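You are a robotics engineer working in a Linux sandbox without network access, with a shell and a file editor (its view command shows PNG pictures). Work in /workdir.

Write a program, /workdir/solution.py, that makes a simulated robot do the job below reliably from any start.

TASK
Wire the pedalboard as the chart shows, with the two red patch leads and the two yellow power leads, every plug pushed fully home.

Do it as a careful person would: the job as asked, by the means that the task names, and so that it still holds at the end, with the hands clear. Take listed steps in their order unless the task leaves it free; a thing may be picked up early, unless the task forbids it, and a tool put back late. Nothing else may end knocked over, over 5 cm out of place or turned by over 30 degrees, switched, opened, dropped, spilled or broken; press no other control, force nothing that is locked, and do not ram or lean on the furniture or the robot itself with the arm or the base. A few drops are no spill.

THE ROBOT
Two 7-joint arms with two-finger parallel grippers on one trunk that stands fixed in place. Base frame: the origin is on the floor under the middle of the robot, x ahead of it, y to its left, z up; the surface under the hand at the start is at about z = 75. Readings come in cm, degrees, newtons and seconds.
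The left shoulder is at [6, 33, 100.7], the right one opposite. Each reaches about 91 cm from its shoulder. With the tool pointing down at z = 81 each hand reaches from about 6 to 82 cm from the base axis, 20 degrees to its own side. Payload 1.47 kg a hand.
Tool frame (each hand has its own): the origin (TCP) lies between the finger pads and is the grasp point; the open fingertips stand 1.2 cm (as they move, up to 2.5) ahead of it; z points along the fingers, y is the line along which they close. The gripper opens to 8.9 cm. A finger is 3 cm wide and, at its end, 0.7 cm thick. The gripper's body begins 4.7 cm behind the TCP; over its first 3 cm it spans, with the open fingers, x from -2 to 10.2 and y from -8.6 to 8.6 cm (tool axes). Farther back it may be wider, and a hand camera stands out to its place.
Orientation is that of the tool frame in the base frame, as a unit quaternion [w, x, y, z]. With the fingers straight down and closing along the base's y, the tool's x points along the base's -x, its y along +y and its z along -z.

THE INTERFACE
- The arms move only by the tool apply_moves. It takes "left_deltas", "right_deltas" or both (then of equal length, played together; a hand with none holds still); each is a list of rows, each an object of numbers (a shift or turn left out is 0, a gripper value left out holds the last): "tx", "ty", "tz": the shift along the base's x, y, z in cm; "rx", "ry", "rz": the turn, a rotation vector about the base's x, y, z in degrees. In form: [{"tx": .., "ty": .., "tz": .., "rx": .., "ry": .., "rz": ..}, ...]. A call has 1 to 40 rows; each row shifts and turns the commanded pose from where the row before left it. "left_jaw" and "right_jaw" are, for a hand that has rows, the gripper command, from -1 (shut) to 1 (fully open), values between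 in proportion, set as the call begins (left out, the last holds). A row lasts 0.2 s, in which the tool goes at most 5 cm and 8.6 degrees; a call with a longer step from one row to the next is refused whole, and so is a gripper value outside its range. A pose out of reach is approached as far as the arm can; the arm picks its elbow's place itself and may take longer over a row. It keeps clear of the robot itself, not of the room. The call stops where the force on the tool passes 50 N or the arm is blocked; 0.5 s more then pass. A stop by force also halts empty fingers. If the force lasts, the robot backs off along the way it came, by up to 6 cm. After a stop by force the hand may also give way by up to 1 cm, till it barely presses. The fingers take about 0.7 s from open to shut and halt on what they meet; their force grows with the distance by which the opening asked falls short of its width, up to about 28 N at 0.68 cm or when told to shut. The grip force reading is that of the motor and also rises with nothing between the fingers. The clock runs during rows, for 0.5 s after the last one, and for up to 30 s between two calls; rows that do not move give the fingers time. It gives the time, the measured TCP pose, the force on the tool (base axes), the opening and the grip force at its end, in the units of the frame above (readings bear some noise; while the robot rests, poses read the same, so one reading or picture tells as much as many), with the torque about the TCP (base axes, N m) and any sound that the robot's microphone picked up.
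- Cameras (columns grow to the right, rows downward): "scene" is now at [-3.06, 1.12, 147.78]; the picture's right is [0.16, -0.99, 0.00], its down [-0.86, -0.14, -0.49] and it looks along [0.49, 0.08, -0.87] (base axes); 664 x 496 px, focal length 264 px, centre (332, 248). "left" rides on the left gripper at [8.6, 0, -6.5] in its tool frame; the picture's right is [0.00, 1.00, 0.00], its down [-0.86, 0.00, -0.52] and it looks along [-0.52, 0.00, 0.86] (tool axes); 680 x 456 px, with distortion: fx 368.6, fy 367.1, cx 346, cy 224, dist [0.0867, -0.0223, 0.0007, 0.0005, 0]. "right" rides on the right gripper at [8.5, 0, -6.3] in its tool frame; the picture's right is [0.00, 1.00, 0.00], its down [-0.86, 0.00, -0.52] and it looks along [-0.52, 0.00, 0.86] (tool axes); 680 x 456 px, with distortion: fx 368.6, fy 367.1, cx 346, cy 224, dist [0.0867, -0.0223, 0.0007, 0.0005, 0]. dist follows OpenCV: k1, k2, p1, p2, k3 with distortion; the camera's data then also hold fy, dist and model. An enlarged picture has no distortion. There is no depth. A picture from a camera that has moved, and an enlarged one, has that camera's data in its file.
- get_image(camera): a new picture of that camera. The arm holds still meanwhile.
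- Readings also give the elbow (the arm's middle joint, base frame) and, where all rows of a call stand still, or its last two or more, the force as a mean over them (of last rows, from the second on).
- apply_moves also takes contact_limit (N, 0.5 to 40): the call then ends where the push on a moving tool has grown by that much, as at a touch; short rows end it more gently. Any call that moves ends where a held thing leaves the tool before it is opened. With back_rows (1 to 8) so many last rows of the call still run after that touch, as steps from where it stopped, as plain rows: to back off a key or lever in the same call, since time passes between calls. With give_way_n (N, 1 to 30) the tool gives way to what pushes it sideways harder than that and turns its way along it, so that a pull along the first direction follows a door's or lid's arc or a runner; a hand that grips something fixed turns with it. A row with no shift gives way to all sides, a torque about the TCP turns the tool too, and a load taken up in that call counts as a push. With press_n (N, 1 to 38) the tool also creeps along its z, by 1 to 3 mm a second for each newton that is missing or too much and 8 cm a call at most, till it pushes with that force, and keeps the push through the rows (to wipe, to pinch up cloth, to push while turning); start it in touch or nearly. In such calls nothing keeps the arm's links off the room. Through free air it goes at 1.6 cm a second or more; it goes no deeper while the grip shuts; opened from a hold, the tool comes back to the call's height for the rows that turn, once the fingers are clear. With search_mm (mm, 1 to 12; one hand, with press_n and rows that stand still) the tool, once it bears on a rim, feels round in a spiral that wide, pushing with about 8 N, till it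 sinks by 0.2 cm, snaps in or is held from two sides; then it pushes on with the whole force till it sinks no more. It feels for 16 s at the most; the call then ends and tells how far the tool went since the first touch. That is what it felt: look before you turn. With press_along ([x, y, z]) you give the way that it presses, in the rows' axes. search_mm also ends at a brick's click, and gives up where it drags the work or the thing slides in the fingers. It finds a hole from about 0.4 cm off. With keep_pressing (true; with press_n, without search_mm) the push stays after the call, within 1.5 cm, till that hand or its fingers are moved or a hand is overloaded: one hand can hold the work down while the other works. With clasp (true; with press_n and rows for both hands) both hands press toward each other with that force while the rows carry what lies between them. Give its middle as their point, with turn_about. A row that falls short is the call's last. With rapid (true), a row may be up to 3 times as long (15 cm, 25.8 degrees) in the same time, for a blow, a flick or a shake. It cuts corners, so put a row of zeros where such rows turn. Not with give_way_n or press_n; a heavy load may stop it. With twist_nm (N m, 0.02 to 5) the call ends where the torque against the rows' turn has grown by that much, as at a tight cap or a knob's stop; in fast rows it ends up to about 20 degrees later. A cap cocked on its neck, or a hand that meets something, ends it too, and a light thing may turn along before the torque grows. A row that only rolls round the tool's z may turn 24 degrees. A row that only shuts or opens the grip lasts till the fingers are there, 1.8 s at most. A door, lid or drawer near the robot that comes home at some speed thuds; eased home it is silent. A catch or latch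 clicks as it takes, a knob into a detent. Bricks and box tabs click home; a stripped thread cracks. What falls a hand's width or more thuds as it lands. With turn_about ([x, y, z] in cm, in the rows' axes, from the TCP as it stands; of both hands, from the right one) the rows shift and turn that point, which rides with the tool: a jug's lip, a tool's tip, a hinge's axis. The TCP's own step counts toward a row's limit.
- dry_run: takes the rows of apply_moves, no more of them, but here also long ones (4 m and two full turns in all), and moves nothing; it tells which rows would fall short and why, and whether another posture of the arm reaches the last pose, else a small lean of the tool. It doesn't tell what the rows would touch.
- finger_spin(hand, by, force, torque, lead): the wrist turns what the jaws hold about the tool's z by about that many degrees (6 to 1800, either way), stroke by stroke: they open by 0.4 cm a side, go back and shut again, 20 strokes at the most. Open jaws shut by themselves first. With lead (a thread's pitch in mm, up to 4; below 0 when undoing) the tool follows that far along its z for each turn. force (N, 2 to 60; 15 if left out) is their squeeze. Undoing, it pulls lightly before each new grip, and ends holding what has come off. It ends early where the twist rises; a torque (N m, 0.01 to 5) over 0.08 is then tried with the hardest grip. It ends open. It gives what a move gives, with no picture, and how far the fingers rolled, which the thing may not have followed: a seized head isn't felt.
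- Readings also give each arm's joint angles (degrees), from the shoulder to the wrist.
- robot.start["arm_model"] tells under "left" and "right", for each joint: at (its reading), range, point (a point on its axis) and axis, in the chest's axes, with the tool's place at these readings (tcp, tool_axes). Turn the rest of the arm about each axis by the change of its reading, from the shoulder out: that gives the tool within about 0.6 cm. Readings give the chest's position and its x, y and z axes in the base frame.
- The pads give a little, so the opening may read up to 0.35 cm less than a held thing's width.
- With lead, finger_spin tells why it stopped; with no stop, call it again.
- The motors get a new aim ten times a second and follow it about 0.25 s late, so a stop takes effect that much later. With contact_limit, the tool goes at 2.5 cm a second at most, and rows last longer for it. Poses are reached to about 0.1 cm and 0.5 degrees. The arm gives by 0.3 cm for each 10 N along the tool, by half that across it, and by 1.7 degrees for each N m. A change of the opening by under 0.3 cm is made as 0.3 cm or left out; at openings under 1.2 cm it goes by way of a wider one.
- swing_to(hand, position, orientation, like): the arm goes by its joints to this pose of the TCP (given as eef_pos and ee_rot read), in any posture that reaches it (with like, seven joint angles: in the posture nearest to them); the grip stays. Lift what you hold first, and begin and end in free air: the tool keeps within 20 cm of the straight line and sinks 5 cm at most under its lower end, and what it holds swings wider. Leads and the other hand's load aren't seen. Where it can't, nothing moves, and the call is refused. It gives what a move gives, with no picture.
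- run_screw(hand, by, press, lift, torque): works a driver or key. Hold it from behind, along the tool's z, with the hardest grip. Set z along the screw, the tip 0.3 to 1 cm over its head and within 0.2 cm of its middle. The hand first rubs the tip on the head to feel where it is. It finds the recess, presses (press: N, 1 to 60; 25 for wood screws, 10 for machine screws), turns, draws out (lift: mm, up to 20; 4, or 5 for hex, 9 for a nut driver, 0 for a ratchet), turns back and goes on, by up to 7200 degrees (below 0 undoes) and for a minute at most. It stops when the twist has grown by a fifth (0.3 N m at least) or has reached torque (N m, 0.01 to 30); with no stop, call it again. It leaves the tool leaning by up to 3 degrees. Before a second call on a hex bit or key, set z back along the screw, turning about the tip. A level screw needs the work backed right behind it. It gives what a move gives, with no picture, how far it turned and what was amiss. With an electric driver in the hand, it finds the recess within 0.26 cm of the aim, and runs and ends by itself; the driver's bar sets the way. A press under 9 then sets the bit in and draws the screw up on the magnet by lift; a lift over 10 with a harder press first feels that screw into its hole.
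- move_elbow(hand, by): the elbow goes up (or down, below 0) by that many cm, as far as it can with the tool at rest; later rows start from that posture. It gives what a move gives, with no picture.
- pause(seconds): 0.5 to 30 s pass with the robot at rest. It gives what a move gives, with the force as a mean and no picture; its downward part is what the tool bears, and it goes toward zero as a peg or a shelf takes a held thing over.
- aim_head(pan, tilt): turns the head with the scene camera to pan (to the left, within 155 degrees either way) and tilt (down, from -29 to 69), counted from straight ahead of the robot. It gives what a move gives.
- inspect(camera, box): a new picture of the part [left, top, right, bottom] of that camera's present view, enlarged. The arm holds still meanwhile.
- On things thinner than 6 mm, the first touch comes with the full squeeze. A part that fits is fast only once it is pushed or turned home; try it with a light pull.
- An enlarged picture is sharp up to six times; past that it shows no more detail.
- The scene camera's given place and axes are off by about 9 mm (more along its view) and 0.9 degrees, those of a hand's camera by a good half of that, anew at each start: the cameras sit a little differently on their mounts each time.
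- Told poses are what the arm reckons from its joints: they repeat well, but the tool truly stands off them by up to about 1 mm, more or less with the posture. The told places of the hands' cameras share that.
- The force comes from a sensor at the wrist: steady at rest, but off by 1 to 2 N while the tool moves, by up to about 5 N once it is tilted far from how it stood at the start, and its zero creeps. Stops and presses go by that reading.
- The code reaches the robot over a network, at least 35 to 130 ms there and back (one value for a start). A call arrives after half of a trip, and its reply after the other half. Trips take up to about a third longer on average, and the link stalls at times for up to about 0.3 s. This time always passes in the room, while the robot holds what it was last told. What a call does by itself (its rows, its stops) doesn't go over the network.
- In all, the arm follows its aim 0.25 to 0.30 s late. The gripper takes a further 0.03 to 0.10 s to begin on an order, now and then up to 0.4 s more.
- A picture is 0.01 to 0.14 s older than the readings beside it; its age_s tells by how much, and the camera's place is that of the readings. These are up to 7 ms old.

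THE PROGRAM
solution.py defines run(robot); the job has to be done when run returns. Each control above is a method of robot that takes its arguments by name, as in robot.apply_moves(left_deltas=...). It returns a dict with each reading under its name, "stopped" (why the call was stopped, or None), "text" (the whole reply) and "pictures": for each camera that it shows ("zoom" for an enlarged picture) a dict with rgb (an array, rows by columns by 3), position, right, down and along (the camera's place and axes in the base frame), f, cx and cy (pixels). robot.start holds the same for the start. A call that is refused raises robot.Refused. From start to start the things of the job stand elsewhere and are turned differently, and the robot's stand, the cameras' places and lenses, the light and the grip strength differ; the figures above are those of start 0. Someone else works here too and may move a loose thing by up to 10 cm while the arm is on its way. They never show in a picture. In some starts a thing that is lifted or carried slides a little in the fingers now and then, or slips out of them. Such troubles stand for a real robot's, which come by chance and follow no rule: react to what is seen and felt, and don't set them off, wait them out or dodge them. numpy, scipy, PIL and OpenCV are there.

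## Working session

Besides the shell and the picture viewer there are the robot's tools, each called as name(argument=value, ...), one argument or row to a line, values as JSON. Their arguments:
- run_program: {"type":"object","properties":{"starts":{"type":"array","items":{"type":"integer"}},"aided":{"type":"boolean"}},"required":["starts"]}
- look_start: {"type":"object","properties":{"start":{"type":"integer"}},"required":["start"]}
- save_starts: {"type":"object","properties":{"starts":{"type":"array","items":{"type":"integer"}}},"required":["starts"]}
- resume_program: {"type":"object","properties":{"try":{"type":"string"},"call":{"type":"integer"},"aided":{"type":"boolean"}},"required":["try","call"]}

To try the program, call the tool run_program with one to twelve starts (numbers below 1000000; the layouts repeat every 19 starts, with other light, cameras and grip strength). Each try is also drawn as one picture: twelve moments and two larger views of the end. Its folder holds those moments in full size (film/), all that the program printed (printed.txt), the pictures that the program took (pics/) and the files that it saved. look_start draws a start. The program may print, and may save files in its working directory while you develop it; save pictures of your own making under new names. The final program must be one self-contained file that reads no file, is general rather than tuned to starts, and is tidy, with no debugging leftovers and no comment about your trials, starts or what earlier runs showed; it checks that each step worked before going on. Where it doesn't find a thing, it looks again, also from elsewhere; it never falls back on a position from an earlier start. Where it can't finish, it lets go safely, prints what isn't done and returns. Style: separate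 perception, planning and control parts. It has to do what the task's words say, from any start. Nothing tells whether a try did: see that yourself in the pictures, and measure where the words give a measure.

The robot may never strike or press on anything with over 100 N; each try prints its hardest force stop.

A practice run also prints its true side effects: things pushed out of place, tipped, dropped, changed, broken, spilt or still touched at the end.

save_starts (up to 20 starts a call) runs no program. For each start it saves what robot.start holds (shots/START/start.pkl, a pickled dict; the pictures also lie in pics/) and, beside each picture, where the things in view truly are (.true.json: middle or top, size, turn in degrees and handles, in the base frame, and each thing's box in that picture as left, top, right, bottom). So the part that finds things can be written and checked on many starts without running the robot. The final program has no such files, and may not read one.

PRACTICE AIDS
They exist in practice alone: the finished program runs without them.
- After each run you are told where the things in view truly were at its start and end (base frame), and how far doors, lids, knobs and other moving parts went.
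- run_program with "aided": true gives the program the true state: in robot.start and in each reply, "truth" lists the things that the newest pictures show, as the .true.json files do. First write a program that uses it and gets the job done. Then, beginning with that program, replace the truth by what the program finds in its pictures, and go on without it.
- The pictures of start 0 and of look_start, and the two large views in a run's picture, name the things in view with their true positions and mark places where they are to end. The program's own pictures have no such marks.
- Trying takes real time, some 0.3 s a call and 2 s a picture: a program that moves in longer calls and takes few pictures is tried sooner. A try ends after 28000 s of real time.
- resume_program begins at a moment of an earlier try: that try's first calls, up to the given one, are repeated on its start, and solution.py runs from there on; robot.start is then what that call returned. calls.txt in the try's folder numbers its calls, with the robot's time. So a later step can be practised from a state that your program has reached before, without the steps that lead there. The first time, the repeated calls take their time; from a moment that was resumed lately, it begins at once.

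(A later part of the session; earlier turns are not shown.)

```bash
                ease = min(max(strain(hand, Pose(p, -40.0 * SIDE[hand]))
                               for p in (body[2], board.socket(socket))) for hand in HANDS)
                pushing = max(0.0, shift @ plug.axis)
                goals.append((6 * ramp(room, 4.5, 0.5) + 4 * ramp(ease, 0.5, 1.0) + 0.2 * pushing
                              + 0.12 * np.linalg.norm(shift) + 0.3 * max(0.0, 13 - u), shift))
        for cost, shift in sorted(goals, key=lambda goal: goal[0])[:3]:
            for grasp in grasps:
                goal = grasp.pose.shifted(shift)
                if board_clearance(survey, goal) > 1:
                    yield Tow(lead, grasp, goal,
                              cost + grasp.cost + 0.5 * run + 3 * strain(grasp.hand, goal) ** 2)


def open_links(survey, links):
    """The links not yet made, short ones first so that the long leads come to lie on top."""
    def made(link):
        lead = survey.lead_in(link[0])
        return lead is not None and set(lead.sockets) == set(link)

    return sorted((link for link in links if not made(link)),
                  key=lambda link: round(abs(SOCKETS[link[0]][0] - SOCKETS[link[1]][0])))


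def wanted_moves(survey, links):
    """What may be plugged next, as (lead, plug, socket, the other end's socket, extra cost)."""
    todo = open_links(survey, links)
    for a, b in todo:
        for socket, mate in ((a, b), (b, a)):
            lead = survey.lead_in(mate)
            if lead and socket not in survey.proud:
                return [(lead, plug, socket, mate, 0.0) for plug in lead.plugs if not plug.socket]
    if not todo:
        return []
    kind = SOCKETS[todo[0][0]][1]
    todo = [link for link in todo if SOCKETS[link[0]][1] is kind]
    leads = [lead for lead in survey.leads if lead.kind is kind and not lead.sockets]

    def haul(lead, link):
        return gap(lead.cable.mean(0), sum(survey.board.socket(name) for name in link) / 2) ** 2 / 100

    moves = []
    for link in todo if kind is JACK else todo[:1]:
        for lead in leads:
            rest = min((haul(other, second) for other in leads if other is not lead
                        for second in todo if second != link), default=0.0)
            moves += [(lead, plug, socket, mate, haul(lead, link) + rest)
                      for plug in lead.plugs for socket, mate in (link, link[::-1])]
    return moves


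def next_steps(survey, links, failures):
    """The steps worth trying now, best first; `failures` are (hand, pose) of grasps that failed."""
    def cost(step):
        return step.cost + 4 * sum(
            hand == step.grasp.hand and gap(pose.position, step.grasp.pose.position) < 1.5
            for hand, pose in failures)

    moves = wanted_moves(survey, links)
    steps = [replace(step, cost=step.cost + extra) for lead, plug, socket, mate, extra in moves
             for step in insertions(survey, lead, plug, socket, mate)]
    bar = min((move[-1] for move in moves), default=0.0) + 14
    yield from sorted((step for step in steps if cost(step) < bar), key=cost)
    wanted = {plug: (lead, socket) for lead, plug, socket, _, _ in sorted(moves, key=lambda m: -m[-1])}
    yield from sorted((step for plug, (lead, socket) in wanted.items()
                       for step in tows(survey, lead, plug, socket)), key=cost)[:12]
    yield from sorted((step for step in steps if cost(step) >= bar), key=cost)


def viewing_pose(target, yaw, tilt, distance):
    """The tool pose from which the hand's camera looks at a point from that distance."""
    axes = Pose(target, yaw, tilt).axes
    camera = target - distance * axes @ np.array([-0.52, 0.0, 0.86])
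    return Pose(camera - axes @ np.array([8.6, 0.0, -6.5]), yaw, tilt)


def calibration_pose(board, hand, number):
    """One of six poses from which a hand's camera sees the sockets from different sides."""
    along, turn, tilt, distance = ((0, 0, -25, 30), (0, 0, -22, 19), (3, 45, -15, 20),
                                   (3, -15, -15, 20), (-5, 0, -2, 24), (0, 25, -30, 24))[number]
    side = SIDE[hand]
    middle = np.clip(10 * side - board.y / 2, -16, 16)
    return viewing_pose(board.at(0, middle + along * side, SOCKET_HEIGHT),
                        board.yaw + (turn - 180) * side, tilt, distance)


E
cat > f_control.py <<'E'
# ======================================================================================
# Control: the arms, the cameras and the steps of the job
# ======================================================================================

class Trouble(Exception):
    """A step didn't go as planned; the job goes on from a fresh look at the table."""


class Arms:
    """Moves the two hands and keeps their last readings."""

    def __init__(self, robot):
        self.robot = robot
        self.reading = robot.start

    def pose(self, hand):
        w, x, y, z = self.reading[f"{hand}_ee_rot"]
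        turn = Rotation.from_quat([x, y, z, w]) * Rotation.from_euler("x", 180, degrees=True)
        yaw, lean, tilt = turn.as_euler("ZXY", degrees=True)
        middle = -40 * SIDE[hand]
        return Pose(np.array(self.reading[f"{hand}_eef_pos"], float),
                    middle + wrap(yaw - middle), -tilt, lean)

    def force(self, hand):
        return np.array(self.reading[f"{hand}_contact_force"], float)

    def width(self, hand):
        return self.reading[f"{hand}_gripper_width"]

    def rows(self, hand, poses, shift, turn):
        """Rows from where the hand is through the poses, each within `shift` and `turn`."""
        def numbers(pose):
            return np.r_[pose.position, pose.yaw, pose.tilt, pose.lean]

        rows, last = [], self.pose(hand)
        for goal in poses:
            start, change = numbers(last), numbers(goal) - numbers(last)
            count = int(max(np.linalg.norm(change[:3]) / shift, abs(change[3:]).sum() / turn)) + 1
            for k in range(1, count + 1):
                values = start + change * k / count
                pose = Pose(values[:3], *values[3:])
                spin = Rotation.from_matrix(pose.axes @ last.axes.T).as_rotvec(degrees=True)
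                rows.append(self.row(pose.position - last.position, spin))
                last = pose
        return rows

    @staticmethod
    def row(shift=(0, 0, 0), spin=(0, 0, 0)):
        return dict(zip(("tx", "ty", "tz", "rx", "ry", "rz"), map(float, np.r_[shift, spin])))

    def play(self, hand, rows, width=None, **options):
        """Run rows; a stop on the way is trouble."""
        if width is not None:
            options[f"{hand}_jaw"] = float(np.clip(2 * width / 8.9 - 1, -1, 1))
        for first in range(0, len(rows), 40):
            self.reading = self.robot.apply_moves(**{f"{hand}_deltas": rows[first:first + 40]},
                                                  **options)
            if self.reading["stopped"]:
                raise Trouble(f"{hand} hand: {self.reading['stopped']}")

    def move(self, hand, *poses, speed=20.0, **options):
        self.play(hand, self.rows(hand, poses, speed / 5, 8.0) + [self.row()], **options)

    def settle(self, hand, pose, **options):
        """Go to a pose and work off what the arm falls short of it."""
        for _ in range(4):
            self.move(hand, pose, speed=10.0, **options)
            now = self.pose(hand)
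            if np.linalg.norm(now.position - pose.position) < 0.07 and abs(now.yaw - pose.yaw) < 0.7:
                return
        if np.linalg.norm(now.position - pose.position) > 0.3:
            raise Trouble(f"{hand} hand doesn't reach its place")

    def set_fingers(self, hand, width):
        self.play(hand, [self.row()] * 3, width=width)

    def reaches(self, hand, poses):
        rows = self.rows(hand, poses, 14.0, 40.0)
        try:
            return "every row is in reach" in self.robot.dry_run(**{f"{hand}_deltas": rows})["text"]
        except self.robot.Refused:
            return False

    def park(self, hand):
        """Take an empty hand up and out of the head's view."""
        now = self.pose(hand)
        self.move(hand, now.at_height(max(now.position[2], TABLE_Z + 18)), PARKED[hand])


class Eyes:
    """Takes the pictures and keeps what they have shown of the board and the cameras' mounts."""

    def __init__(self, arms):
        self.arms, self.robot = arms, arms.robot
        self.mounts = {camera: np.zeros(6) for camera in HANDS + ("scene",)}
        self.head = self.board = None

    def look(self, camera):
        picture = self.robot.get_image(camera=camera)["pictures"][camera]
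        view = View(picture, self.mounts[camera])
        if camera == "scene":
            self.head = view
        return view

    def zoom(self, camera, box):
        return View(self.robot.inspect(camera=camera, box=box)["pictures"]["zoom"],
                    self.mounts[camera])

    def zoom_on(self, u_range, v_range, h_range):
        corners = self.board.at(*np.meshgrid(u_range, v_range, h_range))
        return self.zoom("scene", self.head.box(corners))

    def seek_board(self):
        """Find the board roughly, turning the head where it isn't in view."""
        for aim in (None, None, (0, 55), (25, 55), (-25, 55), (0, 42), (0, 66)):
            if aim:
                self.arms.reading = self.robot.aim_head(pan=aim[0], tilt=aim[1])
            self.board = find_board(self.look("scene"))
            if self.board:
                return
        raise Trouble("the pedalboard isn't in view")

    def front_pictures(self):
        return [self.zoom_on((-7, 9), v_range, (4, 8)).picture for v_range in ((-28, 4), (-4, 28))]

    def read_chart(self):
        for u_range, v_range in (((-36, -20), (-30, 30)), ((-46, -12), (-42, 42))):
            links = read_chart(self.zoom_on(u_range, v_range, (2, 27)).rgb)
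            if links:
                return links
        raise Trouble("the chart can't be read")

    def calibrate(self):
        """Measure the board with both hands' cameras, and all three mounts against it."""
        no_mount, hand_play = np.zeros(6), (0.6, 0.6, 1.0, 0.6, 0.6, 0.6)
        before = self.front_pictures()
        board = fit_sockets(before, self.board, no_mount, (3, 3, 0, 3), (0, 0, 1.5, 0, 0, 1),
                            (7, 0.6)).board
        pictures, fits = {}, {}
        for hand in HANDS:
            pictures[hand] = []
            for number in range(6):
                self.arms.move(hand, calibration_pose(board, hand, number))
                pictures[hand].append(self.look(hand).picture)
                if number == 0:
                    board = fit_sockets(pictures[hand], board, no_mount, (3, 3, 0, 3), no_mount,
                                        (7,)).board
            self.arms.park(hand)
            fits[hand] = fit_sockets(pictures[hand], board, no_mount, (3, 3, 0.5, 3), hand_play,
                                     (4, 0.5))
        left, right = fits["left"].board, fits["right"].board
        if min(fit.support for fit in fits.values()) < 18 or left.moved_from(right) > 0.7:
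            raise Trouble("the hands' cameras don't agree on the sockets")
        board = Board(*np.mean([[b.x, b.y, b.table, b.yaw] for b in (left, right)], axis=0))
        scene = fit_sockets(before + self.front_pictures(), board, no_mount, np.zeros(4),
                            (0.6, 0.6, 1.2, 0.9, 0.9, 0.9), (7, 0.5))
        if scene.support < 16:
            raise Trouble("the board has moved while it was measured")
        for hand in HANDS:
            self.mounts[hand] = fit_sockets(pictures[hand], board, fits[hand].mount,
                                            (0.02, 0.02, 0.02, 0.05), hand_play, (0.6,)).mount
        self.board, self.mounts["scene"] = board, scene.mount
        self.look("scene")

    def track_board(self, views, slacks=(0.6,)):
        """Bring the board's pose up to date; False where too few sockets show near their places."""
        fit = fit_sockets([view.picture for view in views], self.board, self.mounts["scene"],
                          (0.3, 0.3, 0, 0.5), np.zeros(6), slacks)
        if fit.support >= 2 and fit.board.moved_from(self.board) > 0.06:
            self.board = fit.board
        return fit.support >= 2

    def survey(self, known):
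        def tiles():
            return [self.zoom_on((-1, 30), (v - 15, v + 15), (0, 6)) for v in (0, 24, -24)]

        views = tiles()
        if not self.track_board(views):
            table = self.board.table
            self.seek_board()
            self.board = replace(self.board, table=table)
            views = tiles()
            if not self.track_board(views, (1.0, 0.6)) and not self.track_board(views, (4, 0.6)):
                raise Trouble("the sockets aren't in view")
        return survey_table(views, self.board, known)

    def held_plug(self, hand, expected):
        view = self.zoom(hand, [246, 130, 446, 440])
        return held_plug(view, self.arms.pose(hand), expected)


class Job:
    """Surveys the table, picks the next step and carries it out, till the wiring is done."""

    def __init__(self, robot):
        self.arms = Arms(robot)
        self.eyes = Eyes(self.arms)
        self.links = None
        self.known = []
        self.failures = []

    def prepare(self):
        for hand in HANDS:
            self.arms.park(hand)
        self.eyes.seek_board()
        self.links = self.eyes.read_chart()
        self.eyes.calibrate()

    def take(self, step):
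        """Look closely at a plug, shut the fingers on it, and give its pose in the tool's frame."""
        arms, board, grasp = self.arms, self.eyes.board, step.grasp
        hand = grasp.hand
        arms.move(hand, hover_over(grasp.pose), width=grasp.opening)
        plug = close_look(self.eyes.look(hand), board, step.plug)
        if plug is None:
            raise Trouble("the plug isn't where it was seen")
        turn = wrap(2 * (yaw_of(plug.axis) - grasp.pose.yaw)) / 2
        pose = grasp_pose(board, grip_point(plug), grasp.pose.yaw + turn)
        self.come_down(hand, pose)
        held = plug_in_hand(plug, arms.pose(hand))
        arms.set_fingers(hand, 0.0)
        if abs(arms.width(hand) - 2 * plug.kind.radius) > 0.15:
            raise Trouble(f"the fingers shut to {arms.width(hand)} cm, not on the plug alone")
        return held

    def come_down(self, hand, pose):
        self.arms.move(hand, pose.shifted(7.5 * UP))
        self.arms.settle(hand, pose.shifted(2.0 * UP), contact_limit=8)
        self.arms.move(hand, pose.shifted(0.5 * UP), pose, speed=2.0, contact_limit=6)

    def insert(self, step):
        arms, hand, kind = self.arms, step.grasp.hand, step.plug.kind
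        held = self.take(step)
        guard = {"contact_limit": 8} if step.lead.sockets else {}
        arms.move(hand, arms.pose(hand).shifted(3 * UP), speed=5.0, **guard)
        arms.move(hand, *step.way[:-2], speed=12.0, **guard)
        arms.move(hand, step.way[-2], speed=8.0, **guard)
        for attempt in range(3):
            seen, strength = self.eyes.held_plug(hand, held)
            if strength > 0.2:
                held = Plug(kind, seen.neck * [1, 0, 1], unit(seen.axis * [1, 0, 1]))
            board, yaw = self.eyes.board, arms.pose(hand).yaw
            arms.settle(hand, aimed_pose(board, step.socket, held, yaw, 0.6), contact_limit=6)
            if self.push_home(hand, held, step.socket):
                break
            arms.move(hand, aimed_pose(board, step.socket, held, yaw, STAND_OFF), speed=4.0)
        else:
            raise Trouble(f"the plug doesn't go into {step.socket}")
        arms.set_fingers(hand, 2 * kind.radius + 1.0)
        others = [plug for plug in step.lead.plugs if plug.socket]
        self.known = [lead for lead in self.known if lead is not step.lead]
        self.known.append(Lead(kind, others + [plug_in_socket(board, step.socket)], None))

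    def push_home(self, hand, held, socket):
        """Feed a plug in, giving way to side loads, till it snaps home."""
        arms, board, kind = self.arms, self.eyes.board, held.kind
        arms.play(hand, [arms.row()] * 2)
        zero, inward = arms.force(hand), board.inward
        home, searched = False, False
        for _ in range(45):
            load = arms.force(hand) - zero
            push = -load @ inward
            side = load + push * inward
            depth = (arms.pose(hand).place(held).tip - board.socket(socket)) @ inward
            if "snap" in arms.reading["text"]:
                home = True
                break
            if push > 22 or depth > kind.shaft + 0.5:
                break
            if push > 7 and depth < 0.3:
                if searched:
                    break
                searched = True
                arms.play(hand, [arms.row()] * 2, press_n=9, search_mm=6,
                          press_along=[float(c) for c in inward])
                continue
            feed = 0.15 if kind is POWER or depth < 0.4 or push > 5 else 0.3
            arms.play(hand, [arms.row(feed * inward + 0.04 * side)])
        for _ in range(4):
            load = arms.force(hand) - zero
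            if np.linalg.norm(load) < 1.5:
                break
            arms.play(hand, [arms.row(0.04 * load)])
        return home

    def tow(self, step):
        arms, hand = self.arms, step.grasp.hand
        arms.move(hand, hover_over(step.grasp.pose), width=step.grasp.opening)
        self.come_down(hand, step.grasp.pose)
        arms.set_fingers(hand, 0.0)
        if not 0.1 < arms.width(hand) < 0.6:
            raise Trouble(f"the fingers shut to {arms.width(hand)} cm, not on the cable alone")
        arms.move(hand, step.grasp.pose.shifted(1.8 * UP), step.goal.shifted(1.8 * UP),
                  step.goal.shifted(0.6 * UP), contact_limit=7)
        arms.set_fingers(hand, step.grasp.opening)

    def let_go(self, hand):
        """Open the fingers where they are, first lowering what they hold, and park the hand."""
        arms = self.arms
        if 0.1 < arms.width(hand) < 1.55:
            now = arms.pose(hand)
            board = self.eyes.board
            u, v, h = board.local(now.position)
            if h > 4:
                spot = grasp_pose(board, board.at(max(u, 14.0), v), now.yaw)
                try:
                    arms.move(hand, spot.at_height(now.position[2]), spot.shifted(0.8 * UP),
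                              contact_limit=6)
                except Trouble:
                    pass
            arms.set_fingers(hand, arms.width(hand) + 1.2)
        arms.park(hand)

    def work(self):
        self.prepare()
        for _ in range(24):
            survey = self.eyes.survey(self.known)
            self.known = survey.leads
            if not open_links(survey, self.links):
                return
            step = next((step for step in next_steps(survey, self.links, self.failures)
                         if self.arms.reaches(step.grasp.hand, step.poses)), None)
            if step is None:
                print("no step")
                return
            try:
                self.insert(step) if isinstance(step, Insertion) else self.tow(step)
            except Trouble as trouble:
                print(trouble)
                self.failures.append((step.grasp.hand, step.grasp.pose))
            self.let_go(step.grasp.hand)


def run(robot):
    Job(robot).work()
E
cat > ../w/debug.py <<'E'


# ---------------- practice-only logging ----------------
import pickle as _pk, time as _time
np.set_printoptions(precision=2, suppress=True, linewidth=220)
_log = open("log.txt", "w"); _S = {"n": 0, "h": 0, "t0": _time.time()}
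def L(*a): print(*a, file=_log, flush=True)
def _enc(p):
    p = dict(p); p["rgb"] = cv2.imencode(".png", p["rgb"])[1]; return p
def _wrap(owner, name, after=None, before=None):
    f = getattr(owner, name) if owner else globals()[name]
    def g(*a, **k):
        if before: before(*a, **k)
        r = f(*a, **k)
        if after: after(r, *a, **k)
        return r
    setattr(owner, name, g) if owner else globals().__setitem__(name, g)
def _loc(p): return _S["job"].eyes.board.local(p)
def _pl(p): return p.socket or "(%.1f,%.1f,%d)" % (*_loc(p.neck)[:2], wrap(yaw_of(p.axis) - _S["job"].eyes.board.yaw))
def _survey(s, views, board, known):
    _S["n"] += 1; _S["survey"] = s
    t = s.table; im = np.zeros(t.points.shape, np.float32); best = np.zeros(t.points.shape[:2])
    for v in views:
        m = v.margin(t.points); c = v.sample(t.points); c *= 95 / max(np.median(c[m > 0]), 60); im[m > best] = c[m > best]; best = np.maximum(best, m)
    im = np.ascontiguousarray(np.clip(im, 0, 255).astype(np.uint8)[:, ::-1])
    def px(P):
        c = t.cells(P); return np.stack([im.shape[1] - 1 - c[..., 1], c[..., 0]], -1).round().astype(np.int32)
    for k, l in enumerate(s.leads):
        col = [(0, 255, 255), (255, 255, 255), (0, 120, 255), (255, 0, 255), (0, 255, 0), (0, 0, 0)][k % 6]
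        for q in px(l.cable)[::2]: cv2.circle(im, tuple(map(int, q)), 1, col, -1)
        for p in l.plugs: cv2.line(im, tuple(map(int, px(p.neck))), tuple(map(int, px(p.tip))), col, 1)
    cv2.putText(im, "%d" % _S["n"], (5, 30), 0, 1, (255, 255, 255), 2)
    cv2.imwrite("sv%02d.jpg" % _S["n"], im[:, :, ::-1])
    _pk.dump(dict(pics=[_enc(v.picture) for v in views], mount=_S["job"].eyes.mounts["scene"], board=(board.x, board.y, board.table, board.yaw),
                  known=[[(p.kind.colour, p.neck, p.axis, p.socket) for p in l.plugs] for l in known], truth=_S.get("truth")), open("sv%02d.pkl" % _S["n"], "wb"))
    L("SURVEY", _S["n"], "call", _S["calls"], "t", _S["job"].arms.reading["t"], "board %.2f %.2f %.2f" % (board.x, board.y, board.yaw), [l.kind.colour[0] + ":" + "-".join(map(_pl, l.plugs)) for l in s.leads],
      {k: v if v is None else round(float(v), 2) for k, v in s.proud.items()})
_wrap(None, "survey_table", _survey)
def _step(self, st):
    g = st.grasp
    if isinstance(st, Insertion): L("INSERT", _pl(st.plug), "->", st.socket, g.hand, "yaw %d->%d open %.1f cost %.1f" % (g.pose.yaw, st.way[-1].yaw, g.opening, st.cost), "via", _loc(st.way[-3].position))
    else: L("TOW", g.hand, _loc(g.pose.position), "yaw %d" % g.pose.yaw, "->", _loc(st.goal.position), "cost %.1f" % st.cost)
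_wrap(Job, "insert", before=_step); _wrap(Job, "tow", before=_step)
def _held(r, view, pose, e):
    p, s = r; _S["h"] += 1; tr = ""; best = None
    T = [t for t in _S.get("truth") or [] if t["name"].endswith("plug")]
    if T:
        w = pose.place(p); c = (w.tip + w.tail) / 2; best = min(T, key=lambda t: np.linalg.norm(c - t["centre"]))
        tr = "truth-fit %s tilt %s" % ((np.array(best["centre"]) - c) @ pose.axes, best["tilt"])
    L("  held", _S["h"], "str %.2f" % s, "dtip", p.tip - e.tip, "dpitch %.1f" % np.degrees(np.arcsin(p.axis[2]) - np.arcsin(e.axis[2])), tr)
    _pk.dump(dict(pic=_enc(view.picture), mounts=_S["job"].eyes.mounts, pose=(pose.position, pose.yaw, pose.tilt, pose.lean), e=(e.kind.colour, e.neck, e.axis), truth=best), open("held%02d.pkl" % _S["h"], "wb"))
_wrap(None, "held_plug", _held)
def _close(r, view, board, plug): L("  close", r and _pl(r))
_wrap(None, "close_look", _close)
def _pre_push(self, hand, held, socket): _S["push"] = (hand, held, socket, self.arms.force(hand), [])
def _post_push(r, self, hand, held, socket):
    tr = _S.pop("push")[-1]
    L("  push", r, "n", len(tr), "peak %.1f" % max(x[3] for x in tr), "end(u,v,h)", np.array(tr[-1][:3]), "|", " ".join("%.2f:%.0f/%.0f" % (-x[0], x[3], x[4]) for x in tr if x[3] > 2 or x[4] > 2))
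_wrap(Job, "push_home", _post_push, _pre_push)
class _Spy:
    def __init__(s, r): s.r = r; s.start = r.start; s.Refused = r.Refused; _S["calls"] = 0
    def __getattr__(s, name):
        def call(**k):
            _S["calls"] += 1
            r = getattr(s.r, name)(**k)
            if r.get("truth") and r.get("pictures"): _S["truth"] = r["truth"]
            extra = [l for l in r["text"].split("\n") if not l.startswith(("t:", "left", "right", "chest", "head"))]
            if name == "dry_run":
                if "every row" not in r["text"]: L("  dry:", r["text"][:200].replace("\n", " "))
            elif name == "apply_moves":
                if extra and extra != ["heard: snap"]: L("  [%d]" % _S["calls"], extra)
                if "push" in _S:
                    hand, held, socket, f0, tr = _S["push"]; a = _S["job"].arms; a.reading = r; b = _S["job"].eyes.board
                    f = a.force(hand) - f0; tip = b.local(a.pose(hand).place(held).tip) - b.local(b.socket(socket)); pu = -f @ b.inward
                    tr.append((*tip, pu, np.linalg.norm(f + pu * b.inward)))
            return r
        return call
_wrap(Job, "__init__", lambda r, self, robot: _S.__setitem__("job", self))
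_wrap(Trouble, "__init__", before=lambda self, *a: L("  TROUBLE", _S["calls"], *a))
_wrap(Eyes, "calibrate", lambda r, self: L("CAL", self.board, self.mounts))
_run = run
def run(robot):
    _run(_Spy(robot)); L("END real %.0f s" % (_time.time() - _S["t0"]))
E
cat > ../build.sh <<'E'
#!/bin/bash
cd /workdir; cat src/[a-f]_*.py > solution.py
[ "$1" = final ] || cat w/debug.py >> solution.py
python3 -m py_compile solution.py && wc -l solution.py
E
chmod +x ../build.sh; ../build.sh
```

```text
1493 solution.py
```

run_program(
  starts=[38,55],
  aided=true,
)

```text
start 38: the program crashed; ended at 48 s after 38 calls; force stops 0; side effects: none; picture: runs/013_start38/film.png
truly, at the start (base frame, cm): red patch lead middle [37.6, 11.5, 75.4]; jack plug middle [41.1, 2.5, 75.7], turned -177.0 degrees; jack plug middle [35.1, 2.1, 75.7], turned -177.0 degrees; red patch lead middle [36.2, -21.4, 75.4]; jack plug middle [35.4, -11.8, 75.7], turned -13.0 degrees; jack plug middle [41.3, -13.1, 75.7], turned -13.0 degrees; yellow power lead middle [26.6, 23.4, 75.2]; power plug middle [31.1, 12.5, 75.5], turned -172.0 degrees; power plug middle [25.2, 11.7, 75.5], turned -172.0 degrees; yellow power lead middle [27.3, -14.0, 75.2]; power plug middle [23.8, -2.7, 75.5], turned 3.0 degrees; power plug middle [29.8, -2.4, 75.5], turned 3.0 degrees; pedalboard middle [52.0, -8.0, 79.7], turned -86.0 degrees; wiring chart middle [74.3, -5.1, 88.3], turned -82.0 degrees
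truly, at the end (base frame, cm): red patch lead middle [37.6, 11.5, 75.4]; jack plug middle [41.1, 2.5, 75.7], turned -177.0 degrees; jack plug middle [35.1, 2.1, 75.7], turned -177.0 degrees; red patch lead middle [36.2, -21.4, 75.4]; jack plug middle [35.4, -11.8, 75.7], turned -13.0 degrees; jack plug middle [41.3, -13.1, 75.7], turned -13.0 degrees; yellow power lead middle [26.6, 23.4, 75.2]; power plug middle [31.1, 12.5, 75.5], turned -172.0 degrees; power plug middle [25.2, 11.7, 75.5], turned -172.0 degrees; yellow power lead middle [27.3, -14.0, 75.2]; power plug middle [23.8, -2.7, 75.5], turned 3.0 degrees; power plug middle [29.8, -2.4, 75.5], turned 3.0 degrees; purple key switch middle [40.7, -47.8, 76.5], turned -180.0 degrees; blue key switch middle [44.9, -52.2, 76.5], turned 0.0 degrees; switch rack middle [44.9, -50.0, 75.5], turned -90.0 degrees; orange key switch middle [49.1, -47.8, 76.5], turned -90.0 degrees
Traceback (most recent call last):
  File "solution.py", line 1493, in run
    _run(_Spy(robot)); L("END real %.0f s" % (_time.time() - _S["t0"]))
    ~~~~^^^^^^^^^^^^^
  File "solution.py", line 1410, in run
    Job(robot).work()
    ~~~~~~~~~~~~~~~^^
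  File "solution.py", line 1396, in work
    step = next((step for step in next_steps(survey, self.links, self.failures)
  File "solution.py", line 1396, in <genexpr>
    step = next((step for step in next_steps(survey, self.links, self.failures)
                                  ~~~~~~~~~~^^^^^^^^^^^^^^^^^^^^^^^^^^^^^^^^^^^
  File "solution.py", line 1050, in next_steps
    for step in insertions(survey, lead, plug, socket, mate)]
                ~~~~~~~~~~^^^^^^^^^^^^^^^^^^^^^^^^^^^^^^^^^^
  File "solution.py", line 960, in insertions
    extra, way = laying_way(survey, lead, socket, mate, grasp, aimed)
                 ~~~~~~~~~~^^^^^^^^^^^^^^^^^^^^^^^^^^^^^^^^^^^^^^^^^^
  File "solution.py", line 935, in laying_way
    room = np.min(gap(things[:, None], lying), initial=5.0)
                  ~~~^^^^^^^^^^^^^^^^^^^^^^^^
  File "solution.py", line 83, in gap
    return np.linalg.norm((np.asarray(a) - b)[..., :2], axis=-1)
                           ~~~~~~~~~~~~~~^~~
ValueError: operands could not be broadcast together with shapes (285,1,4) (8,3)

start 55: the program crashed; ended at 52 s after 38 calls; force stops 0; side effects: none; picture: runs/013_start55/film.png
truly, at the start (base frame, cm): red patch lead middle [43.6, 20.7, 75.4]; jack plug middle [46.8, 11.6, 75.7], turned -179.0 degrees; jack plug middle [40.8, 11.5, 75.7], turned -179.0 degrees; red patch lead middle [42.2, -14.4, 75.4]; jack plug middle [39.9, -5.0, 75.7], turned -4.0 degrees; jack plug middle [45.9, -5.5, 75.7], turned -4.0 degrees; yellow power lead middle [30.1, 17.9, 75.2]; power plug middle [34.1, 6.7, 75.5], turned -175.0 degrees; power plug middle [28.1, 6.2, 75.5], turned -175.0 degrees; yellow power lead middle [31.3, -14.4, 75.2]; power plug middle [27.5, -3.2, 75.5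], turned 4.0 degrees; power plug middle [33.5, -2.8, 75.5], turned 4.0 degrees; pedalboard middle [57.5, -2.5, 79.7], turned -93.0 degrees; wiring chart middle [79.0, 7.7, 88.3], turned -95.0 degrees
truly, at the end (base frame, cm): red patch lead middle [43.6, 20.7, 75.4]; jack plug middle [46.8, 11.6, 75.7], turned -179.0 degrees; jack plug middle [40.8, 11.5, 75.7], turned -179.0 degrees; red patch lead middle [42.2, -14.4, 75.4]; jack plug middle [39.9, -5.0, 75.7], turned -4.0 degrees; jack plug middle [45.9, -5.5, 75.7], turned -4.0 degrees; yellow power lead middle [30.1, 17.9, 75.2]; power plug middle [34.1, 6.7, 75.5], turned -175.0 degrees; power plug middle [28.1, 6.2, 75.5], turned -175.0 degrees; yellow power lead middle [31.3, -14.4, 75.2]; power plug middle [27.5, -3.2, 75.5], turned 4.0 degrees; power plug middle [33.5, -2.8, 75.5], turned 4.0 degrees; purple key switch middle [45.7, -42.8, 76.5], turned -180.0 degrees; blue key switch middle [49.9, -47.2, 76.5], turned 0.0 degrees; switch rack middle [49.9, -45.0, 75.5], turned -90.0 degrees; orange key switch middle [54.1, -42.8, 76.5], turned -90.0 degrees
Traceback (most recent call last):
  File "solution.py", line 1493, in run
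    _run(_Spy(robot)); L("END real %.0f s" % (_time.time() - _S["t0"]))
    ~~~~^^^^^^^^^^^^^
  File "solution.py", line 1410, in run
    Job(robot).work()
    ~~~~~~~~~~~~~~~^^
  File "solution.py", line 1396, in work
    step = next((step for step in next_steps(survey, self.links, self.failures)
  File "solution.py", line 1396, in <genexpr>
    step = next((step for step in next_steps(survey, self.links, self.failures)
                                  ~~~~~~~~~~^^^^^^^^^^^^^^^^^^^^^^^^^^^^^^^^^^^
  File "solution.py", line 1050, in next_steps
    for step in insertions(survey, lead, plug, socket, mate)]
                ~~~~~~~~~~^^^^^^^^^^^^^^^^^^^^^^^^^^^^^^^^^^
  File "solution.py", line 960, in insertions
    extra, way = laying_way(survey, lead, socket, mate, grasp, aimed)
                 ~~~~~~~~~~^^^^^^^^^^^^^^^^^^^^^^^^^^^^^^^^^^^^^^^^^^
  File "solution.py", line 935, in laying_way
    room = np.min(gap(things[:, None], lying), initial=5.0)
                  ~~~^^^^^^^^^^^^^^^^^^^^^^^^
  File "solution.py", line 83, in gap
    return np.linalg.norm((np.asarray(a) - b)[..., :2], axis=-1)
                           ~~~~~~~~~~~~~~^~~
ValueError: operands could not be broadcast together with shapes (285,1,4) (8,3)
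```

```bash
cd /workdir && ls && wc -l src/*.py && cat build.sh && cat src/a_geometry.py
```

```text
__pycache__
build.sh
pics
runs
shots
solution.py
src
start0
w
  224 src/a_geometry.py
  142 src/b_board.py
   60 src/c_chart.py
  332 src/d_leads.py
  317 src/e_plan.py
  335 src/f_control.py
 1410 total
#!/bin/bash
cd /workdir; cat src/[a-f]_*.py > solution.py
[ "$1" = final ] || cat w/debug.py >> solution.py
python3 -m py_compile solution.py && wc -l solution.py
"""Wire a pedalboard as its chart shows, with two red patch leads and two yellow power leads.

The file has four parts: geometry, perception (pictures to facts), planning (facts to the next
step) and control (steps to motions). Lengths are in cm, angles in degrees, forces in newtons.
"""
import itertools
from dataclasses import dataclass, field, replace

import cv2
import numpy as np
from scipy import ndimage, optimize, sparse
from scipy.sparse import csgraph
from scipy.spatial.transform import Rotation

# ======================================================================================
# Geometry: the parts of the job, frames and cameras
# ======================================================================================

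UP = np.array([0.0, 0.0, 1.0])
HANDS = ("left", "right")
SIDE = {"left": 1, "right": -1}
TABLE_Z = 75.0


@dataclass(frozen=True)
class Kind:
    """A kind of lead: the sizes of its plugs, its cable and the socket that takes it."""
    colour: str
    shaft: float
    shaft_radius: float
    barrel: float
    radius: float
    boot: float
    boot_radius: float
    cable: float
    rings: tuple


JACK = Kind("red", 3.0, 0.3175, 3.0, 0.7, 1.2, 0.56, 23.7, (0.36, 0.78))
POWER = Kind("yellow", 1.0, 0.275, 2.4, 0.5, 1.2, 0.4, 37.6, (0.33, 0.44, 0.62))
KINDS = (JACK, POWER)

# Sockets from left to right: place along the board's front (left is positive) and kind.
SOCKETS = {
    "fuzz IN": (22.4, JACK), "fuzz OUT": (14.8, JACK),
    "chorus IN": (10.0, JACK), "chorus DC": (6.2, POWER), "chorus OUT": (2.4, JACK),
    "delay IN": (-2.4, JACK), "delay DC": (-6.2, POWER), "delay OUT": (-10.0, JACK),
    "supply 18V": (-14.8, POWER), "supply 12V": (-18.6, POWER), "supply 9V": (-22.4, POWER),
}
SOCKET_HEIGHT = 5.4
PEDAL_PITCH = 12.4
PEDAL_HEIGHT = 8.0
KNOB_HEIGHT = 9.4
BOARD_HALF_LENGTH = 25.4
BOARD_DEPTH = 12.2

FINGER_REACH = 2.52       # from the TCP to the tips of nearly shut fingers
FINGER_HALF_WIDTH = 1.5
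FINGER_THICKNESS = 0.7
GRIP_SETBACK = 1.8        # from the front of a plug's barrel to the middle of the pads


def unit(vector):
    return vector / np.maximum(np.linalg.norm(vector, axis=-1, keepdims=True), 1e-9)


def heading(yaw, pitch=0.0):
    """Unit vector with that compass angle and that rise."""
    yaw, pitch = np.radians(np.broadcast_arrays(yaw, pitch))
    return np.stack([np.cos(yaw) * np.cos(pitch), np.sin(yaw) * np.cos(pitch), np.sin(pitch)], -1)


def yaw_of(vector):
    return np.degrees(np.arctan2(vector[..., 1], vector[..., 0]))


def wrap(angle):
    return (angle + 180.0) % 360.0 - 180.0


def gap(a, b):
    """Level distance between points."""
    return np.linalg.norm((np.asarray(a) - b)[..., :2], axis=-1)


@dataclass(frozen=True)
class Board:
    """The board's frame: u runs out of its front, v to the left, h up from the table."""
    x: float
    y: float
    table: float
    yaw: float

    @property
    def inward(self):
        return heading(self.yaw)

    def at(self, u, v, h=0.0):
        u, v, h = (np.asarray(c, float)[..., None] for c in (u, v, h))
        origin = np.array([self.x, self.y, self.table])
        return origin - u * self.inward + v * heading(self.yaw + 90) + h * UP

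    def local(self, points):
        axes = np.array([-self.inward, heading(self.yaw + 90), UP])
        return (points - np.array([self.x, self.y, self.table])) @ axes.T

    def socket(self, name):
        return self.at(0.0, SOCKETS[name][0], SOCKET_HEIGHT)

    def moved_from(self, other):
        return max(gap(self.at(0, v), other.at(0, v)) for v in (-22.0, 22.0))


@dataclass(frozen=True, eq=False)
class Plug:
    """A plug: `neck` is on its axis where boot and barrel meet; `axis` points to the tip."""
    kind: Kind
    neck: np.ndarray
    axis: np.ndarray
    socket: str = None

    def at(self, along):
        return self.neck + np.asarray(along, float)[..., None] * self.axis

    @property
    def tip(self):
        return self.at(self.kind.barrel + self.kind.shaft)

    @property
    def tail(self):
        return self.at(-self.kind.boot)


@dataclass(eq=False)
class Lead:
    """A lead: its plugs as far as seen, and its cable from the first of them on."""
    kind: Kind
    plugs: list
    cable: np.ndarray

    @property
    def sockets(self):
        return [plug.socket for plug in self.plugs if plug.socket]

    def cable_from(self, plug):
        return self.cable if plug is self.plugs[0] else self.cable[::-1]


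@dataclass(frozen=True, eq=False)
class Pose:
    """A tool pose, fingers down: the hand's camera stands out along `yaw`, raised by `tilt`.

    The yaw counts whole turns, as the wrist does.
    """
    position: np.ndarray
    yaw: float
    tilt: float = 0.0
    lean: float = 0.0

    @property
    def axes(self):
        turn = Rotation.from_euler("ZXY", [self.yaw, self.lean, -self.tilt], degrees=True)
        return turn.as_matrix() @ np.diag([1.0, -1.0, -1.0])

    def shifted(self, shift):
        return replace(self, position=self.position + shift)

    def at_height(self, z):
        return self.shifted(UP * (z - self.position[2]))

    def place(self, plug):
        """A plug given in the tool's frame, in the base frame."""
        return Plug(plug.kind, self.position + self.axes @ plug.neck, self.axes @ plug.axis)


class View:
    """A picture with its camera; `mount` is the camera's shift and turn from its told pose."""

    def __init__(self, picture, mount=np.zeros(6)):
        self.picture = picture
        self.rgb = picture["rgb"]
        axes = np.array([picture["right"], picture["down"], picture["along"]], float).T
        self.position = np.array(picture["position"], float) + axes @ mount[:3]
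        self.axes = axes @ Rotation.from_rotvec(mount[3:], degrees=True).as_matrix()
        self.focal = np.array([picture["f"], picture.get("fy", picture["f"])], float)
        self.centre = np.array([picture["cx"], picture["cy"]], float)
        self.distortion = picture.get("dist", (0.0,) * 5)
        self.size = np.array(self.rgb.shape[1::-1])

    def project(self, points):
        local = (points - self.position) @ self.axes
        depth = np.maximum(local[..., 2], 1e-3)
        x, y = np.clip(local[..., 0] / depth, -1.8, 1.8), np.clip(local[..., 1] / depth, -1.8, 1.8)
        k1, k2, p1, p2, k3 = self.distortion
        r = x * x + y * y
        gain = 1 + r * (k1 + r * (k2 + r * k3))
        bent = [x * gain + 2 * p1 * x * y + p2 * (r + 2 * x * x),
                y * gain + 2 * p2 * x * y + p1 * (r + 2 * y * y)]
        return np.stack(bent, -1) * self.focal + self.centre

    def margin(self, points):
        """How far inside the picture the points fall, in pixels."""
        pixels = self.project(points)
        return np.minimum(pixels, self.size - 1 - pixels).min(-1)

    def sample(self, points):
        """The colours seen at a two-dimensional grid of points."""
        pixels = self.project(points).astype(np.float32)
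        colours = cv2.remap(self.rgb.astype(np.float32), pixels[..., 0], pixels[..., 1],
                            cv2.INTER_CUBIC, borderMode=cv2.BORDER_REPLICATE)
        return np.clip(colours, 0, 255)

    def box(self, points):
        """The part of the picture that holds the points."""
        pixels = self.project(np.reshape(points, (-1, 3)))
        low = np.clip(pixels.min(0), 0, self.size - 20)
        return [int(c) for c in np.r_[low, np.clip(pixels.max(0), low + 20, self.size)]]

    def onto(self, points, z):
        """Where the lines of sight through the points meet the level plane at z."""
        rays = points - self.position
        return self.position + rays * ((z - self.position[2]) / rays[..., 2:])
```

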